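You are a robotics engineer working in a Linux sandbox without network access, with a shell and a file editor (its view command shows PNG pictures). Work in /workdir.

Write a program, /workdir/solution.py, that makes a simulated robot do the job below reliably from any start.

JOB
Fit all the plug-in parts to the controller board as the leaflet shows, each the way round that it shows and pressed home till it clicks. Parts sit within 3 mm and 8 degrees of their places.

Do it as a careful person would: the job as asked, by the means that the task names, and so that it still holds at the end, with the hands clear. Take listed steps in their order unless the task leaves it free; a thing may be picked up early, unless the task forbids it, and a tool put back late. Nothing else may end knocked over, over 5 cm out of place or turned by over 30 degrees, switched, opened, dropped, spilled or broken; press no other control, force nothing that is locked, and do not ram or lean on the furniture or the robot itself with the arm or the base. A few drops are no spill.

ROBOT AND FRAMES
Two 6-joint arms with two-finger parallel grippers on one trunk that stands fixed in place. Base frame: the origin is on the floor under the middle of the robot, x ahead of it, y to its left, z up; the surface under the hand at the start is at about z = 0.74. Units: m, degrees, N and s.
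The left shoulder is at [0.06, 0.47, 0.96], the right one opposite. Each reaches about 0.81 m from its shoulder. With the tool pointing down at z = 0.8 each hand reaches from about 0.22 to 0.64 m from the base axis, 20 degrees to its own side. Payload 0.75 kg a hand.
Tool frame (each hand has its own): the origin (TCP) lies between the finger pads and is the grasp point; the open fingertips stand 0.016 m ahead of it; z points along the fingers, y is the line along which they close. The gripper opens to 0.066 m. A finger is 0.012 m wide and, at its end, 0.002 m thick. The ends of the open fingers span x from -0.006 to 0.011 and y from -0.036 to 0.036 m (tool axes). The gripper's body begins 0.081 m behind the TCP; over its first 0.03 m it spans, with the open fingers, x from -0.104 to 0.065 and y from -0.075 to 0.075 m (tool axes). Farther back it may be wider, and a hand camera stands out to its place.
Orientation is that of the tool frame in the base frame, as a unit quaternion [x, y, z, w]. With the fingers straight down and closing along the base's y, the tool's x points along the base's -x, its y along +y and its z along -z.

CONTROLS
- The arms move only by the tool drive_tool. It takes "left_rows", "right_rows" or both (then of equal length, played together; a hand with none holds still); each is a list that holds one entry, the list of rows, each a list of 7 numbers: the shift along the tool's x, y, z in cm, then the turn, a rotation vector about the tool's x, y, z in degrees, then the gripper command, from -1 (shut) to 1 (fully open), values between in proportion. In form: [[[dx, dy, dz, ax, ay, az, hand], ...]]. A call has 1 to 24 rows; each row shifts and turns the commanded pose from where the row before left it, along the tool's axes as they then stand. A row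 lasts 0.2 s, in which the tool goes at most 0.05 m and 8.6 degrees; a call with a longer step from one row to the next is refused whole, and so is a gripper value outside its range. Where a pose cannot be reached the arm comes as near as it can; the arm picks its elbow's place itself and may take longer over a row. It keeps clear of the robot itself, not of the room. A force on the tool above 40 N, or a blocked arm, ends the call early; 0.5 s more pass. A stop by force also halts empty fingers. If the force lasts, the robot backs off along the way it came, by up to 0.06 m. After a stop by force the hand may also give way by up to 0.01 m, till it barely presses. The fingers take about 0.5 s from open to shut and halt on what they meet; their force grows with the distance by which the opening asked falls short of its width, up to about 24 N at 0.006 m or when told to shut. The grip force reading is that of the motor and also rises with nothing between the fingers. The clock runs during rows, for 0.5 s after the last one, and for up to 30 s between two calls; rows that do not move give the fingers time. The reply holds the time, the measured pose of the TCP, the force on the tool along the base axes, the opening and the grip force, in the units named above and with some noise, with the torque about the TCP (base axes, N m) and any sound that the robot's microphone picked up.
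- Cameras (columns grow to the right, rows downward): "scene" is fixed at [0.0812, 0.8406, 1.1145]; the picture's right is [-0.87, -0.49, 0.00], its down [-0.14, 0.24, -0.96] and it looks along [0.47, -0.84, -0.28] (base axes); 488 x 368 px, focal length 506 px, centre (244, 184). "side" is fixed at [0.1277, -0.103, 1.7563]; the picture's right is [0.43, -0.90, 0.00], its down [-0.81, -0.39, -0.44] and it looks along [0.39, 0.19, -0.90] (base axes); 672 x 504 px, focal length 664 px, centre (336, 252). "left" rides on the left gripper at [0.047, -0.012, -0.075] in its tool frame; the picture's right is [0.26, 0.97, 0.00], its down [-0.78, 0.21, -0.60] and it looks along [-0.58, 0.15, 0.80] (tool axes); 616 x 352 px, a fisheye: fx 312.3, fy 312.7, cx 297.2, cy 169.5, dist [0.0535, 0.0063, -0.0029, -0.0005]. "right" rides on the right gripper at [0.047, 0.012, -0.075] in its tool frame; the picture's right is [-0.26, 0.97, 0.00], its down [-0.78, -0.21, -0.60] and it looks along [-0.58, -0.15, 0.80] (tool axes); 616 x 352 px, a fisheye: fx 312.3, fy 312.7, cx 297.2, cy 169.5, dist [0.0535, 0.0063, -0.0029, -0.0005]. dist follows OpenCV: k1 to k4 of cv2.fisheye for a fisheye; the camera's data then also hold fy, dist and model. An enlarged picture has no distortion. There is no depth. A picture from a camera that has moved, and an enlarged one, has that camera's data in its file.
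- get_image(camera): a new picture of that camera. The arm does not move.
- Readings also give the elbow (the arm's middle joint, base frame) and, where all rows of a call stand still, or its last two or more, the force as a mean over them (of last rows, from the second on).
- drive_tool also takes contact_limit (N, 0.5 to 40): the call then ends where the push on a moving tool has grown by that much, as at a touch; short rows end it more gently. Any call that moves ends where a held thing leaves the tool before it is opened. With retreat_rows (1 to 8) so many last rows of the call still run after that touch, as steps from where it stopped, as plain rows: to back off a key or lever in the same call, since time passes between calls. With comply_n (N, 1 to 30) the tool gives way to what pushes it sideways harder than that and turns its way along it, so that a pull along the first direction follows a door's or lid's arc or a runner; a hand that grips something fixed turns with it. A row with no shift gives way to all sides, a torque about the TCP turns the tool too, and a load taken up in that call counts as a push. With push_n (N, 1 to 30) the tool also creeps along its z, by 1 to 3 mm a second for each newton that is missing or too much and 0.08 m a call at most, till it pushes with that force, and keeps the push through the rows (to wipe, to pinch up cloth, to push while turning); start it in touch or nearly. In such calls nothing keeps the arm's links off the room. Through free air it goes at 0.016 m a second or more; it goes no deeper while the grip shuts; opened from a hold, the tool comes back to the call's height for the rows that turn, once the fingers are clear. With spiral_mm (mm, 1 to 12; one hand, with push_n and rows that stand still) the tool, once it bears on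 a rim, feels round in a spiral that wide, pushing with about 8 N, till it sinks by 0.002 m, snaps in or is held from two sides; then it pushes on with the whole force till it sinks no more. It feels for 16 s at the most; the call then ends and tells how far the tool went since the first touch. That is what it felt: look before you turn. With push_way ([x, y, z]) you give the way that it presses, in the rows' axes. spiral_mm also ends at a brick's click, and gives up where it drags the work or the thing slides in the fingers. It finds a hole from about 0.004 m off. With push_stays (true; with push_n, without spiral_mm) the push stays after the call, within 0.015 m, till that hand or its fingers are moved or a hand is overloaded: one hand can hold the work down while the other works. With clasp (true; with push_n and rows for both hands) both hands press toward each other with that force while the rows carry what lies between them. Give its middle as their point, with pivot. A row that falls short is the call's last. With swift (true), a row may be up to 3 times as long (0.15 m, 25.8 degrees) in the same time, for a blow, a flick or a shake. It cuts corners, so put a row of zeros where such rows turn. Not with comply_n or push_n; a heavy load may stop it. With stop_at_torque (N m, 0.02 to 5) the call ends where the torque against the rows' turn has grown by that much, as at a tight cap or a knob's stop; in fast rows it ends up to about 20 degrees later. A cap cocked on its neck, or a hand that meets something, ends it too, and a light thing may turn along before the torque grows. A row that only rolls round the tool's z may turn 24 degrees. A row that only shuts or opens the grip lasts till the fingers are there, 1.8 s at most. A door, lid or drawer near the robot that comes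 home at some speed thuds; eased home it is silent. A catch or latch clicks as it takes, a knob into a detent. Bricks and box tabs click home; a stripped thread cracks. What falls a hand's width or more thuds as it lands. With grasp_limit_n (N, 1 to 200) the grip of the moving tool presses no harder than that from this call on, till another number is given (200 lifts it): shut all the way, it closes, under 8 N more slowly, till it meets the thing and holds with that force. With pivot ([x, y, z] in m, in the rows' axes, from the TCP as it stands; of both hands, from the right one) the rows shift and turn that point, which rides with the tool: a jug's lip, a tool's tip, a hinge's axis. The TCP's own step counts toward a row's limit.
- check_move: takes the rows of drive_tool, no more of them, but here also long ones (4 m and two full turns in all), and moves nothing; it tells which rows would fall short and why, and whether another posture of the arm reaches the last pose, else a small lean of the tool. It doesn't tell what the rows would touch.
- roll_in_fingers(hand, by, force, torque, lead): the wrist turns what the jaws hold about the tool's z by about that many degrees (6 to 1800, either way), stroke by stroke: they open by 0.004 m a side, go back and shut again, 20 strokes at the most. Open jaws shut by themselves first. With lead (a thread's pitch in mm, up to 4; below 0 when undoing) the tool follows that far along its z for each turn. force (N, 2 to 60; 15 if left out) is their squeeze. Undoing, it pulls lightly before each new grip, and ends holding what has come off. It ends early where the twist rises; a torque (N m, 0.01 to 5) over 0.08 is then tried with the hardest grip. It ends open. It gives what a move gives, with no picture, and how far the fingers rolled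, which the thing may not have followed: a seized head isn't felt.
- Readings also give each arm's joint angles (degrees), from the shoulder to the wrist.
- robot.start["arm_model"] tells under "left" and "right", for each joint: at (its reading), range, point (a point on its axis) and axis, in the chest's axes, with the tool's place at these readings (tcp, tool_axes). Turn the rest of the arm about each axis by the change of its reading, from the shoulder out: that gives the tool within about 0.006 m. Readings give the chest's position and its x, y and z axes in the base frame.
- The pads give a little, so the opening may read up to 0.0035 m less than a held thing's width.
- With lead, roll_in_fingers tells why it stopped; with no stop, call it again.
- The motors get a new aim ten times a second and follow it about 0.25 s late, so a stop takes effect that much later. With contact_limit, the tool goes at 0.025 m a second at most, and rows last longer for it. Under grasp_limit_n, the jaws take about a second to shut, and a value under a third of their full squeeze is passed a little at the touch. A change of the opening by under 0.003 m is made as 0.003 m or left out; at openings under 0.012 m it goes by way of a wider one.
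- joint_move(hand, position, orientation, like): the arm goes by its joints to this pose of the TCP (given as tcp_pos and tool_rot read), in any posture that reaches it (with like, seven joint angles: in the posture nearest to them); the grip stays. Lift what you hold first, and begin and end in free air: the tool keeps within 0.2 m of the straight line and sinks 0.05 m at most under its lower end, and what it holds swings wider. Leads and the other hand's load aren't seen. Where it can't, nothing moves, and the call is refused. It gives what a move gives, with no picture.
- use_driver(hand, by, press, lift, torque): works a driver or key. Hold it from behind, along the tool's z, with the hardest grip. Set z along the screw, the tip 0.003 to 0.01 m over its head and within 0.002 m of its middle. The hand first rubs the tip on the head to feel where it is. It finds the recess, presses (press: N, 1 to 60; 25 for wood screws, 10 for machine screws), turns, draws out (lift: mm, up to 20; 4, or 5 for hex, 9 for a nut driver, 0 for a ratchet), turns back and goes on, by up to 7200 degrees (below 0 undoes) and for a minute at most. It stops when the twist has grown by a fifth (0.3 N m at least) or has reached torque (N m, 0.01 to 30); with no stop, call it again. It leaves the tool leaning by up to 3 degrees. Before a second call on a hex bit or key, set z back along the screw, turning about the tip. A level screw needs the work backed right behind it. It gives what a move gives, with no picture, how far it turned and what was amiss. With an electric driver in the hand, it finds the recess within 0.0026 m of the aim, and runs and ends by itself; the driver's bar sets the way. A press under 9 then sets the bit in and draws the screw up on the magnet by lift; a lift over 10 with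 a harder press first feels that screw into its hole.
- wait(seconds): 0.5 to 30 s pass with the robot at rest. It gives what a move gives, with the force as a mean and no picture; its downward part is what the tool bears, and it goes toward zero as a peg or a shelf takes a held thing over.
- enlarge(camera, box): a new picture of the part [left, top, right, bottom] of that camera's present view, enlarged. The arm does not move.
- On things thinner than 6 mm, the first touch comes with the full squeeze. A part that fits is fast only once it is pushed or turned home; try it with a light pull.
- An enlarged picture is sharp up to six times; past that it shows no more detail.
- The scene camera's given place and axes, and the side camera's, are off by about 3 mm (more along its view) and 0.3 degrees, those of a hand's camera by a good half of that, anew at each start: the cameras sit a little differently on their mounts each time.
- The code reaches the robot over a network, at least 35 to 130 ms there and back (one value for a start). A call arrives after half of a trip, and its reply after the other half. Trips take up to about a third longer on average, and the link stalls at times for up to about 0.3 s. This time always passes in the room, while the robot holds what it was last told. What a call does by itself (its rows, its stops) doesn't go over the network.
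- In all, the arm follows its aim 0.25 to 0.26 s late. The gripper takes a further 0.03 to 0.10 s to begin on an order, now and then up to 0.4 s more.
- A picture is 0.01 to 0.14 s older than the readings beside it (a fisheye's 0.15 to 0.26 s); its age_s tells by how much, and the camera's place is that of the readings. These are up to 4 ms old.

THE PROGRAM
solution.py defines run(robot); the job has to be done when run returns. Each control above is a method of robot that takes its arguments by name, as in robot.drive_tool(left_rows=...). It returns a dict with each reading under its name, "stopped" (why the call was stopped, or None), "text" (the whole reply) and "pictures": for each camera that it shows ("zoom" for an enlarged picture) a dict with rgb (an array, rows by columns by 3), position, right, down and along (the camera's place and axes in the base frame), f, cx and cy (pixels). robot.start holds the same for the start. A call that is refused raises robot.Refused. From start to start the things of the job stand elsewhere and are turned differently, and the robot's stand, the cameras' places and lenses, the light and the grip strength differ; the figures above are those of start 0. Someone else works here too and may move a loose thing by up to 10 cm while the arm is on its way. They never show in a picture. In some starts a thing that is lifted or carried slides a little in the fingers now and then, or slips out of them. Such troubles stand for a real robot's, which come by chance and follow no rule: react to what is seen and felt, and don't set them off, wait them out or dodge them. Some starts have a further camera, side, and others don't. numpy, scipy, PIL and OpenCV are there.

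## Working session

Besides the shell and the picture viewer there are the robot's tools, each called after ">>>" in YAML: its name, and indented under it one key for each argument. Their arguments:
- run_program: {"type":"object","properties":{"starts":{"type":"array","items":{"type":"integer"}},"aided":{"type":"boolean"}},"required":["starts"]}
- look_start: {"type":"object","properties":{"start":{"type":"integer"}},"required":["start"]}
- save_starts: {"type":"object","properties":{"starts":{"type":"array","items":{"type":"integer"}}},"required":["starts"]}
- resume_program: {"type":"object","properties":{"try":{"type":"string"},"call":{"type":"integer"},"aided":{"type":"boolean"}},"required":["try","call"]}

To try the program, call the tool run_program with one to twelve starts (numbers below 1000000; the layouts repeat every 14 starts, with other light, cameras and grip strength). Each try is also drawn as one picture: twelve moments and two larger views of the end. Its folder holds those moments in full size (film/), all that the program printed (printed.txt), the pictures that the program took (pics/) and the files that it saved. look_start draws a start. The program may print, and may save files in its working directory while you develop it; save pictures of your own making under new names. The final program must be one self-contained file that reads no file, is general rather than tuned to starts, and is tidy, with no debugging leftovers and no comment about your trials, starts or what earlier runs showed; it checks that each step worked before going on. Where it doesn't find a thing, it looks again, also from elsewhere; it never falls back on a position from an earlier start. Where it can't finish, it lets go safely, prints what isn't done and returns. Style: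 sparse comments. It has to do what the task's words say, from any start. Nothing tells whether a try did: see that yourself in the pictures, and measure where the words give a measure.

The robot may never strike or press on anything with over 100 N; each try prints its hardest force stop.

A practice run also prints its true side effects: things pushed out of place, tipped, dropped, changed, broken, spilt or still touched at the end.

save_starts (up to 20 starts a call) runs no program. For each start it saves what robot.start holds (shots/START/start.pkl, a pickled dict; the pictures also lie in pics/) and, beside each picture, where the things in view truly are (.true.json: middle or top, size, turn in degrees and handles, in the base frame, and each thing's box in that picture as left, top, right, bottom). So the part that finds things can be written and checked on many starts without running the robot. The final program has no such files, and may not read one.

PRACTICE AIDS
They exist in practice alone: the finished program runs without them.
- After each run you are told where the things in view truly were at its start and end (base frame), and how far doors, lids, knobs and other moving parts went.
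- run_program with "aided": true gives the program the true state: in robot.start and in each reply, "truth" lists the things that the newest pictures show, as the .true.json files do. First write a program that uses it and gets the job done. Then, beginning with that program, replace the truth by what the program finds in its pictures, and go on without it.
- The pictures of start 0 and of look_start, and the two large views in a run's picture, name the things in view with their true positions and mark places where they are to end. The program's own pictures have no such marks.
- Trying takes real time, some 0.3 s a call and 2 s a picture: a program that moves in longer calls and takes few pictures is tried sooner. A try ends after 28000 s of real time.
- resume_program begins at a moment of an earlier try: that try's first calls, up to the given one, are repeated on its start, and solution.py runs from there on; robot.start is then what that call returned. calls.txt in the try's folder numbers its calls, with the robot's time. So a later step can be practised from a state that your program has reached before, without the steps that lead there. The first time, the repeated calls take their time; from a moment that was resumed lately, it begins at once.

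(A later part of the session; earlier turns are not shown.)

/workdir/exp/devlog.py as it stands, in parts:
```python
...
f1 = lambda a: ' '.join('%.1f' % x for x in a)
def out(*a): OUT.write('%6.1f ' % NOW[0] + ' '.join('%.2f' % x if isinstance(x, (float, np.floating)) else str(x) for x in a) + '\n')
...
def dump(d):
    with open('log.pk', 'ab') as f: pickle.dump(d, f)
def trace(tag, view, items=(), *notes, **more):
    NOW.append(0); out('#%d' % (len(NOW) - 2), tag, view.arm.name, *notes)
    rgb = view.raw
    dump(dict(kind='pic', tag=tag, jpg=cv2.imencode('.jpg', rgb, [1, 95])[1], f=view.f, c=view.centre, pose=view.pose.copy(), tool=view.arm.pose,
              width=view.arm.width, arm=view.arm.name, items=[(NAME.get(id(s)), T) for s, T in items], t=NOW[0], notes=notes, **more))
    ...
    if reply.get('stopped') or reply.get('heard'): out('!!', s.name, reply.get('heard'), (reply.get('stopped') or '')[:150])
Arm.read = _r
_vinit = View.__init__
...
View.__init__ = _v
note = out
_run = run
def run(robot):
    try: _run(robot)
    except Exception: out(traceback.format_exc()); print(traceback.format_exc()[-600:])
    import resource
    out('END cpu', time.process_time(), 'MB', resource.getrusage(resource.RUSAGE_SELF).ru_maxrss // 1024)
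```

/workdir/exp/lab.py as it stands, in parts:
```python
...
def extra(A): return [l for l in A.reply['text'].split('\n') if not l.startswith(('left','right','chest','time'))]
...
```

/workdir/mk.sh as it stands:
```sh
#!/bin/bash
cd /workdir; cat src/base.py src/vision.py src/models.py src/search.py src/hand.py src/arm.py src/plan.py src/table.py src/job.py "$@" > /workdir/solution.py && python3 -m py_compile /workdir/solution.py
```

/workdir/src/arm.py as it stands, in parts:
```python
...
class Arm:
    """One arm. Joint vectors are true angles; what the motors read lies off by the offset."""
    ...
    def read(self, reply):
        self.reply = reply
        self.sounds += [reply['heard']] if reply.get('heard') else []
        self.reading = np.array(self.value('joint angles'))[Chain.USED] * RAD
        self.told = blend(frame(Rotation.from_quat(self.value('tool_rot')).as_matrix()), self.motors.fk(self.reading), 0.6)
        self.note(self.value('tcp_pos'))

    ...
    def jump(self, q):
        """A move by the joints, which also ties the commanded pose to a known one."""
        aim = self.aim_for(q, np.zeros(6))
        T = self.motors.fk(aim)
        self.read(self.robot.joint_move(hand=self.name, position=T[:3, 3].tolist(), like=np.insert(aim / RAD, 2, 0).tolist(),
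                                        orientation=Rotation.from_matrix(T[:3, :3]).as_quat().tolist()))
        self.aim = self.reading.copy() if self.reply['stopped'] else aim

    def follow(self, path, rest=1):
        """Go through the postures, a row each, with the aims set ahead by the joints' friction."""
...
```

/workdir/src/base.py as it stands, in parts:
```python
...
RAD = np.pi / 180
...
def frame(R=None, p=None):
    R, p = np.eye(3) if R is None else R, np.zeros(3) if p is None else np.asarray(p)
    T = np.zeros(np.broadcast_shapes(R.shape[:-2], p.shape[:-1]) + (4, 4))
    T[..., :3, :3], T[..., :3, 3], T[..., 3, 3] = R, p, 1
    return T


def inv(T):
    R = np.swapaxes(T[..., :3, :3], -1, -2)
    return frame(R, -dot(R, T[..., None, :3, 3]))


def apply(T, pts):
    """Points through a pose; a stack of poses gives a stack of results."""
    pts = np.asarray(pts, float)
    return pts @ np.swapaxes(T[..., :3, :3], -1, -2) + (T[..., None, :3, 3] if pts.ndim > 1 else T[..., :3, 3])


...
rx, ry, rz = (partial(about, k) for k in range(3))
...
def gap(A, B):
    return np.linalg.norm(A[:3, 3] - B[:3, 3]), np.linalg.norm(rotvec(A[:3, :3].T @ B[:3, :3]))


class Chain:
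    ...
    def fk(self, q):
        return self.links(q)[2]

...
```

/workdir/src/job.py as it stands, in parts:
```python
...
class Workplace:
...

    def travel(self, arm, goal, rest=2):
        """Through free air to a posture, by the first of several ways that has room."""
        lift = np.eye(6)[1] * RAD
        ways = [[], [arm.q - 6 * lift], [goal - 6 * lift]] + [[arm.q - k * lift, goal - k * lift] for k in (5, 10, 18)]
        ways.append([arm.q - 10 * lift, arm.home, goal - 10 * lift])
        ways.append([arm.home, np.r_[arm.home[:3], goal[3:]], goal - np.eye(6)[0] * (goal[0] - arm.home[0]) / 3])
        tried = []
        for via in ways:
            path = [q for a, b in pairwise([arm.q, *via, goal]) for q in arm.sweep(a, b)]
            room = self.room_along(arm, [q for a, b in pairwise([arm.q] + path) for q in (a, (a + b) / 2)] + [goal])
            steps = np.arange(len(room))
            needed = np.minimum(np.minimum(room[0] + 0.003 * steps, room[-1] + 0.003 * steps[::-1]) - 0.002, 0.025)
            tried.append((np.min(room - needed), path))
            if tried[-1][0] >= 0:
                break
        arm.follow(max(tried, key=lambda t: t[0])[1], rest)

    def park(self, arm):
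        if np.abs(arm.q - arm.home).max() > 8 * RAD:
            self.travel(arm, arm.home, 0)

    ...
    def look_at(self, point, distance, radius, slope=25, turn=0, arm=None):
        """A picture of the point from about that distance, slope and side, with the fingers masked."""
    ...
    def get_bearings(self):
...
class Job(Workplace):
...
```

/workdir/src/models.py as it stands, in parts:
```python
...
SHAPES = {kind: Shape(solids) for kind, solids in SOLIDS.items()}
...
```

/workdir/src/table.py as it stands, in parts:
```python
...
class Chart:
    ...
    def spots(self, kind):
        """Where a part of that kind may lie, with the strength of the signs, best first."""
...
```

```bash
cd /workdir && python3 - <<'E'
import re
s=open('src/job.py').read()
s=s.replace("""        arm.follow(max(tried, key=lambda t: t[0])[1], rest)

    def park(self, arm):
        if np.abs(arm.q - arm.home).max() > 8 * RAD:
            self.travel(arm, arm.home, 0)""","""        arm.follow(max(tried, key=lambda t: t[0])[1])
        off, turned = gap(arm.pose, arm.chain.fk(goal))
        if off > 0.007 or turned > 2 * RAD:
            note('RESYNC', arm.name, off * 1e3, turned / RAD, f1(goal / RAD))
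            arm.jump(goal)

    def park(self, arm):
        if np.abs(arm.q - arm.home).max() > 8 * RAD:
            self.travel(arm, arm.home)""").replace("def travel(self, arm, goal, rest=2):","def travel(self, arm, goal):").replace("arm.follow(max(tried, key=lambda t: t[0])[1])","arm.follow(max(tried, key=lambda t: t[0])[1], 2)")
open('src/job.py','w').write(s)
s=open('exp/devlog.py').read()
s=s.replace("Arm.read = _r","""    extra = ' | '.join(l for l in reply['text'].split('\\n') if l and not l.startswith(('time', 'left_', 'right_', 'chest', 'heard', 'truth')))
    if extra and not reply.get('stopped') and extra[:25] not in TEXTS[-1:]: TEXTS.append(extra[:25]); out('TEXT', s.name, extra[:300])
TEXTS = []
Arm.read = _r""")
s=s.replace("    import resource\n    out('END cpu', time.process_time(), 'MB', resource.getrusage(resource.RUSAGE_SELF).ru_maxrss // 1024)","    out('END cpu', time.process_time(), 'MB', MB())")
s=s.replace("note = out","note = out\nimport resource\nMB = lambda: resource.getrusage(resource.RUSAGE_SELF).ru_maxrss // 1024")
open('exp/devlog.py','w').write(s)
E
cat > exp/e15.py <<'E'


def _run(robot):
    job = Job(robot)
    truth = robot.start['truth']
    truth = truth['things'] if isinstance(truth, dict) else truth
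    job.get_bearings()
    out('MB', MB())
    b = [t for t in truth if t['name'] == 'controller board'][0]
    W = job.cal.board @ inv(frame(rz(b['yaw'] * RAD), [*b['centre'][:2], .752]))
    names = {'module': None}
    todo = []
    for t in truth:
        kind = [k for k in SHAPES if k in t['name']]
        if kind and kind[0] != 'stand': todo.append((kind[0], apply(W, t['centre']), t))
    for kind in ('red fuse', 'blue fuse', 'knob'):
        for _, p in job.chart.spots(kind)[:4]:
            if all(np.linalg.norm(p - q) > 0.022 for _, q, _ in todo):
                todo.append((kind, p, None)); break
    dump(dict(kind='chart', mat=job.chart.mat, half=job.chart.half, W=W, board=job.cal.board, spots={k: job.chart.spots(k)[:6] for k in SHAPES if k != 'stand'}))
    todo.sort(key=lambda t: t[1][1])
    for n, (kind, p, t) in enumerate(todo):
        for dist, slope, turn in ((0.16, 35, -50), (0.16, 35, 50), (0.13, 10, 0)):
            try:
                v = job.look_at(p, dist, 0.05, slope, turn)
                trace('set', v, [], kind, point=p, truth=t, n=n)
            except Setback as e:
                out('SETBACK', e)
    for arm in job.arms: job.park(arm)
E
./mk.sh exp/devlog.py exp/e15.py
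```

```text
(no output)
```

>>> run_program:
  starts: [201,202,203,204,205,207,208]
  aided: true

```text
start 201: the program ran to its end; ended at 322 s after 188 calls; force stops 0; side effects: none; picture: runs/027_start201/film.png
truly, at the start (base frame, m): controller board middle [0.522, 0.015, 0.772], turned 18.0 degrees; red driver module middle [0.635, 0.303, 0.759], turned 133.0 degrees; heat sink middle [0.561, 0.414, 0.747], turned -174.0 degrees; green terminal plug middle [0.431, 0.16, 0.758], turned 122.0 degrees; purple driver module middle [0.533, 0.307, 0.759], turned 165.0 degrees; heat sink middle [0.572, 0.275, 0.76], turned -54.0 degrees; green terminal plug middle [0.477, 0.374, 0.758], turned -8.0 degrees; blue driver module middle [0.669, 0.208, 0.759], turned -5.0 degrees; heat sink middle [0.601, 0.164, 0.76], turned -84.0 degrees; green terminal plug middle [0.424, 0.339, 0.758], turned -106.0 degrees; yellow driver module middle [0.555, 0.181, 0.759], turned -110.0 degrees; heat sink middle [0.511, 0.192, 0.76], turned 19.0 degrees; green terminal plug middle [0.431, 0.198, 0.758], turned 145.0 degrees; teal processor module middle [0.671, -0.141, 0.759], turned -39.0 degrees; white regulator module middle [0.551, -0.268, 0.761], turned 70.0 degrees; orange relay middle [0.554, -0.178, 0.76], turned 92.0 degrees
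truly, at the end (base frame, m): controller board middle [0.522, 0.015, 0.772], turned 18.0 degrees; red driver module middle [0.635, 0.303, 0.759], turned 133.0 degrees; heat sink middle [0.561, 0.414, 0.747], turned -174.0 degrees; green terminal plug middle [0.486, 0.128, 0.758], turned 134.0 degrees; purple driver module middle [0.533, 0.307, 0.759], turned 165.0 degrees; heat sink middle [0.572, 0.275, 0.76], turned -54.0 degrees; green terminal plug middle [0.477, 0.374, 0.758], turned -8.0 degrees; blue driver module middle [0.669, 0.208, 0.759], turned -5.0 degrees; heat sink middle [0.601, 0.164, 0.76], turned -84.0 degrees; green terminal plug middle [0.424, 0.339, 0.758], turned -106.0 degrees; yellow driver module middle [0.555, 0.181, 0.759], turned -110.0 degrees; heat sink middle [0.511, 0.192, 0.76], turned 19.0 degrees; green terminal plug middle [0.431, 0.198, 0.758], turned 145.0 degrees; teal processor module middle [0.671, -0.141, 0.759], turned -39.0 degrees; white regulator module middle [0.551, -0.268, 0.761], turned 70.0 degrees; orange relay middle [0.554, -0.178, 0.76], turned 92.0 degrees

start 202: the program ran to its end; ended at 326 s after 188 calls; force stops 0; side effects: none; picture: runs/027_start202/film.png
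truly, at the start (base frame, m): controller board middle [0.503, 0.009, 0.772], turned 148.0 degrees; red driver module middle [0.565, 0.285, 0.759], turned -152.0 degrees; heat sink middle [0.561, 0.385, 0.76], turned 134.0 degrees; green terminal plug middle [0.475, 0.186, 0.758], turned -64.0 degrees; purple driver module middle [0.625, 0.265, 0.759], turned -104.0 degrees; heat sink middle [0.668, 0.425, 0.747], turned 105.0 degrees; green terminal plug middle [0.44, 0.255, 0.758], turned 68.0 degrees; blue driver module middle [0.529, 0.179, 0.759], turned -136.0 degrees; heat sink middle [0.59, 0.181, 0.76], turned 61.0 degrees; green terminal plug middle [0.493, 0.33, 0.758], turned -166.0 degrees; yellow driver module middle [0.516, 0.228, 0.759], turned -115.0 degrees; heat sink middle [0.676, 0.254, 0.76], turned -147.0 degrees; green terminal plug middle [0.389, 0.363, 0.751], turned 80.0 degrees; teal processor module middle [0.671, -0.152, 0.759], turned -177.0 degrees; white regulator module middle [0.532, -0.21, 0.761], turned 21.0 degrees; orange relay middle [0.557, -0.152, 0.76], turned 57.0 degrees
truly, at the end (base frame, m): controller board middle [0.503, 0.009, 0.772], turned 148.0 degrees; red driver module middle [0.565, 0.285, 0.759], turned -152.0 degrees; heat sink middle [0.561, 0.385, 0.76], turned 134.0 degrees; green terminal plug middle [0.475, 0.186, 0.758], turned -64.0 degrees; purple driver module middle [0.625, 0.265, 0.759], turned -104.0 degrees; heat sink middle [0.668, 0.425, 0.747], turned 105.0 degrees; green terminal plug middle [0.44, 0.255, 0.758], turned 68.0 degrees; blue driver module middle [0.529, 0.179, 0.759], turned -136.0 degrees; heat sink middle [0.59, 0.181, 0.76], turned 61.0 degrees; green terminal plug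 middle [0.493, 0.33, 0.758], turned -166.0 degrees; yellow driver module middle [0.516, 0.228, 0.759], turned -115.0 degrees; heat sink middle [0.676, 0.254, 0.76], turned -147.0 degrees; green terminal plug middle [0.389, 0.363, 0.751], turned 80.0 degrees; teal processor module middle [0.671, -0.152, 0.759], turned -177.0 degrees; white regulator module middle [0.532, -0.21, 0.761], turned 21.0 degrees; orange relay middle [0.557, -0.152, 0.76], turned 57.0 degrees

start 203: the program ran to its end; ended at 323 s after 185 calls; force stops 0; side effects: none; picture: runs/027_start203/film.png
truly, at the start (base frame, m): controller board middle [0.559, 0.03, 0.772], turned -90.0 degrees; red driver module middle [0.658, 0.39, 0.759], turned 28.0 degrees; heat sink middle [0.593, 0.383, 0.76], turned -84.0 degrees; green terminal plug middle [0.422, 0.42, 0.75], turned -179.0 degrees; purple driver module middle [0.518, 0.274, 0.759], turned -160.0 degrees; heat sink middle [0.545, 0.348, 0.76], turned 107.0 degrees; green terminal plug middle [0.45, 0.336, 0.758], turned 109.0 degrees; blue driver module middle [0.612, 0.253, 0.759], turned 22.0 degrees; heat sink middle [0.559, 0.218, 0.76], turned -162.0 degrees; green terminal plug middle [0.423, 0.281, 0.758], turned -30.0 degrees; yellow driver module middle [0.632, 0.19, 0.759], turned -90.0 degrees; heat sink middle [0.68, 0.141, 0.76], turned -48.0 degrees; green terminal plug middle [0.447, 0.045, 0.758], turned -31.0 degrees; teal processor module middle [0.621, -0.176, 0.759], turned 83.0 degrees; white regulator module middle [0.623, -0.376, 0.749], turned 44.0 degrees; orange relay middle [0.672, 0.108, 0.76], turned -173.0 degrees
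truly, at the end (base frame, m): controller board middle [0.559, 0.03, 0.772], turned -90.0 degrees; red driver module middle [0.658, 0.39, 0.759], turned 28.0 degrees; heat sink middle [0.593, 0.383, 0.76], turned -84.0 degrees; green terminal plug middle [0.422, 0.42, 0.75], turned -179.0 degrees; purple driver module middle [0.518, 0.274, 0.759], turned -160.0 degrees; heat sink middle [0.545, 0.348, 0.76], turned 107.0 degrees; green terminal plug middle [0.45, 0.336, 0.758], turned 109.0 degrees; blue driver module middle [0.612, 0.253, 0.759], turned 22.0 degrees; heat sink middle [0.559, 0.218, 0.76], turned -162.0 degrees; green terminal plug middle [0.423, 0.281, 0.758], turned -30.0 degrees; yellow driver module middle [0.575, 0.171, 0.759], turned -91.0 degrees; heat sink middle [0.68, 0.141, 0.76], turned -48.0 degrees; green terminal plug middle [0.447, 0.045, 0.758], turned -31.0 degrees; teal processor module middle [0.621, -0.176, 0.759], turned 83.0 degrees; white regulator module middle [0.623, -0.376, 0.749], turned 44.0 degrees; orange relay middle [0.672, 0.108, 0.76], turned -173.0 degrees

start 204: the program ran to its end; ended at 346 s after 187 calls; force stops 0; side effects: none; picture: runs/027_start204/film.png
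truly, at the start (base frame, m): controller board middle [0.537, 0.021, 0.772], turned 133.0 degrees; red driver module middle [0.732, 0.369, 0.747], turned -10.0 degrees; heat sink middle [0.602, 0.295, 0.76], turned -86.0 degrees; green terminal plug middle [0.436, 0.315, 0.758], turned -56.0 degrees; purple driver module middle [0.706, 0.283, 0.751], turned -5.0 degrees; heat sink middle [0.603, 0.379, 0.76], turned -92.0 degrees; green terminal plug middle [0.393, 0.399, 0.746], turned -141.0 degrees; blue driver module middle [0.632, 0.245, 0.759], turned -90.0 degrees; heat sink middle [0.531, 0.247, 0.76], turned -6.0 degrees; green terminal plug middle [0.423, 0.208, 0.758], turned 123.0 degrees; yellow driver module middle [0.707, 0.218, 0.747], turned -26.0 degrees; heat sink middle [0.513, 0.215, 0.76], turned 1.0 degrees; green terminal plug middle [0.459, 0.389, 0.758], turned 169.0 degrees; teal processor module middle [0.649, -0.163, 0.759], turned -61.0 degrees; white regulator module middle [0.596, -0.227, 0.761], turned 136.0 degrees; orange relay middle [0.554, -0.157, 0.76], turned 6.0 degrees
truly, at the end (base frame, m): controller board middle [0.537, 0.021, 0.772], turned 133.0 degrees; red driver module middle [0.732, 0.369, 0.747], turned -10.0 degrees; heat sink middle [0.602, 0.295, 0.76], turned -86.0 degrees; green terminal plug middle [0.436, 0.315, 0.758], turned -56.0 degrees; purple driver module middle [0.706, 0.283, 0.751], turned -5.0 degrees; heat sink middle [0.603, 0.379, 0.76], turned -92.0 degrees; green terminal plug middle [0.393, 0.399, 0.746], turned -141.0 degrees; blue driver module middle [0.632, 0.245, 0.759], turned -90.0 degrees; heat sink middle [0.531, 0.247, 0.76], turned -6.0 degrees; green terminal plug middle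 [0.423, 0.208, 0.758], turned 123.0 degrees; yellow driver module middle [0.707, 0.218, 0.747], turned -26.0 degrees; heat sink middle [0.513, 0.215, 0.76], turned 1.0 degrees; green terminal plug middle [0.459, 0.389, 0.758], turned 169.0 degrees; teal processor module middle [0.649, -0.163, 0.759], turned -61.0 degrees; white regulator module middle [0.596, -0.227, 0.761], turned 136.0 degrees; orange relay middle [0.554, -0.157, 0.76], turned 6.0 degrees

start 205: the program ran to its end; ended at 348 s after 194 calls; force stops 0; side effects: none; picture: runs/027_start205/film.png
truly, at the start (base frame, m): controller board middle [0.576, 0.049, 0.772], turned -178.0 degrees; red driver module middle [0.575, 0.305, 0.759], turned 111.0 degrees; heat sink middle [0.666, 0.384, 0.76], turned 178.0 degrees; green terminal plug middle [0.466, 0.27, 0.758], turned 155.0 degrees; purple driver module middle [0.626, 0.376, 0.759], turned 102.0 degrees; heat sink middle [0.514, 0.256, 0.76], turned -130.0 degrees; green terminal plug middle [0.348, 0.356, 0.746], turned -147.0 degrees; blue driver module middle [0.586, -0.084, 0.759], turned -174.0 degrees; heat sink middle [0.649, 0.192, 0.76], turned 0.0 degrees; green terminal plug middle [0.425, 0.238, 0.758], turned -165.0 degrees; yellow driver module middle [0.602, 0.176, 0.759], turned 73.0 degrees; heat sink middle [0.606, 0.239, 0.76], turned -170.0 degrees; green terminal plug middle [0.435, 0.319, 0.758], turned 171.0 degrees; teal processor module middle [0.56, -0.151, 0.759], turned 6.0 degrees; white regulator module middle [0.721, -0.21, 0.749], turned 171.0 degrees; orange relay middle [0.502, -0.12, 0.76], turned 133.0 degrees
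truly, at the end (base frame, m): controller board middle [0.576, 0.049, 0.772], turned -178.0 degrees; red driver module middle [0.575, 0.305, 0.759], turned 111.0 degrees; heat sink middle [0.666, 0.384, 0.76], turned 178.0 degrees; green terminal plug middle [0.466, 0.27, 0.758], turned 155.0 degrees; purple driver module middle [0.626, 0.376, 0.759], turned 102.0 degrees; heat sink middle [0.514, 0.256, 0.76], turned -130.0 degrees; green terminal plug middle [0.348, 0.356, 0.746], turned -147.0 degrees; blue driver module middle [0.586, -0.084, 0.759], turned -174.0 degrees; heat sink middle [0.649, 0.192, 0.76], turned 0.0 degrees; green terminal plug middle [0.425, 0.238, 0.758], turned -165.0 degrees; yellow driver module middle [0.602, 0.176, 0.759], turned 73.0 degrees; heat sink middle [0.606, 0.239, 0.76], turned -170.0 degrees; green terminal plug middle [0.435, 0.319, 0.758], turned 171.0 degrees; teal processor module middle [0.56, -0.151, 0.759], turned 6.0 degrees; white regulator module middle [0.721, -0.21, 0.749], turned 171.0 degrees; orange relay middle [0.502, -0.12, 0.76], turned 133.0 degrees

start 207: the program ran to its end; ended at 328 s after 187 calls; force stops 0; side effects: none; picture: runs/027_start207/film.png
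truly, at the start (base frame, m): controller board middle [0.577, 0.017, 0.772], turned 3.0 degrees; red driver module middle [0.727, 0.351, 0.747], turned -16.0 degrees; heat sink middle [0.693, 0.409, 0.748], turned -93.0 degrees; green terminal plug middle [0.491, 0.256, 0.758], turned -160.0 degrees; purple driver module middle [0.575, 0.396, 0.759], turned 28.0 degrees; heat sink middle [0.507, 0.306, 0.76], turned -167.0 degrees; green terminal plug middle [0.393, 0.387, 0.746], turned 0.0 degrees; blue driver module middle [0.59, 0.205, 0.759], turned -87.0 degrees; heat sink middle [0.515, 0.21, 0.76], turned 54.0 degrees; green terminal plug middle [0.495, 0.157, 0.758], turned 111.0 degrees; yellow driver module middle [0.607, 0.16, 0.759], turned 171.0 degrees; heat sink middle [0.669, 0.166, 0.76], turned -151.0 degrees; green terminal plug middle [0.432, 0.004, 0.758], turned 11.0 degrees; teal processor module middle [0.675, -0.169, 0.759], turned -81.0 degrees; white regulator module middle [0.54, -0.27, 0.761], turned -104.0 degrees; orange relay middle [0.615, -0.09, 0.76], turned 169.0 degrees
truly, at the end (base frame, m): controller board middle [0.577, 0.017, 0.772], turned 3.0 degrees; red driver module middle [0.727, 0.351, 0.747], turned -16.0 degrees; heat sink middle [0.693, 0.409, 0.748], turned -93.0 degrees; green terminal plug middle [0.491, 0.256, 0.758], turned -160.0 degrees; purple driver module middle [0.575, 0.396, 0.759], turned 28.0 degrees; heat sink middle [0.507, 0.306, 0.76], turned -167.0 degrees; green terminal plug middle [0.393, 0.387, 0.746], turned 0.0 degrees; blue driver module middle [0.59, 0.205, 0.759], turned -87.0 degrees; heat sink middle [0.515, 0.21, 0.76], turned 54.0 degrees; green terminal plug middle [0.495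, 0.157, 0.758], turned 111.0 degrees; yellow driver module middle [0.607, 0.16, 0.759], turned 171.0 degrees; heat sink middle [0.669, 0.166, 0.76], turned -151.0 degrees; green terminal plug middle [0.432, 0.004, 0.758], turned 11.0 degrees; teal processor module middle [0.675, -0.169, 0.759], turned -81.0 degrees; white regulator module middle [0.54, -0.27, 0.761], turned -104.0 degrees; orange relay middle [0.615, -0.09, 0.76], turned 169.0 degrees

start 208: the program ran to its end; ended at 348 s after 188 calls; force stops 0; side effects: none; picture: runs/027_start208/film.png
truly, at the start (base frame, m): controller board middle [0.55, -0.009, 0.772], turned 173.0 degrees; red driver module middle [0.708, 0.264, 0.747], turned -51.0 degrees; heat sink middle [0.52, 0.299, 0.76], turned 27.0 degrees; green terminal plug middle [0.446, 0.301, 0.758], turned -97.0 degrees; purple driver module middle [0.527, 0.361, 0.759], turned -22.0 degrees; heat sink middle [0.602, 0.286, 0.76], turned 84.0 degrees; green terminal plug middle [0.265, 0.347, 0.746], turned 0.0 degrees; blue driver module middle [0.515, 0.122, 0.759], turned -16.0 degrees; heat sink middle [0.579, 0.229, 0.76], turned -101.0 degrees; green terminal plug middle [0.441, 0.116, 0.758], turned 106.0 degrees; yellow driver module middle [0.589, 0.141, 0.759], turned 167.0 degrees; heat sink middle [0.528, 0.186, 0.76], turned 105.0 degrees; green terminal plug middle [0.45, 0.154, 0.758], turned 164.0 degrees; teal processor module middle [0.52, -0.162, 0.759], turned 28.0 degrees; white regulator module middle [0.722, -0.269, 0.749], turned -160.0 degrees; orange relay middle [0.58, -0.172, 0.76], turned -177.0 degrees
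truly, at the end (base frame, m): controller board middle [0.55, -0.009, 0.772], turned 173.0 degrees; red driver module middle [0.708, 0.264, 0.747], turned -51.0 degrees; heat sink middle [0.52, 0.299, 0.76], turned 27.0 degrees; green terminal plug middle [0.446, 0.301, 0.758], turned -97.0 degrees; purple driver module middle [0.527, 0.361, 0.759], turned -22.0 degrees; heat sink middle [0.602, 0.286, 0.76], turned 84.0 degrees; green terminal plug middle [0.265, 0.347, 0.746], turned 0.0 degrees; blue driver module middle [0.515, 0.122, 0.759], turned -16.0 degrees; heat sink middle [0.579, 0.229, 0.76], turned -101.0 degrees; green terminal plug middle [0.441, 0.116, 0.758], turned 106.0 degrees; yellow driver module middle [0.589, 0.141, 0.759], turned 167.0 degrees; heat sink middle [0.528, 0.186, 0.76], turned 105.0 degrees; green terminal plug middle [0.45, 0.154, 0.758], turned 164.0 degrees; teal processor module middle [0.52, -0.162, 0.759], turned 28.0 degrees; white regulator module middle [0.722, -0.269, 0.749], turned -160.0 degrees; orange relay middle [0.58, -0.172, 0.76], turned -177.0 degrees
```

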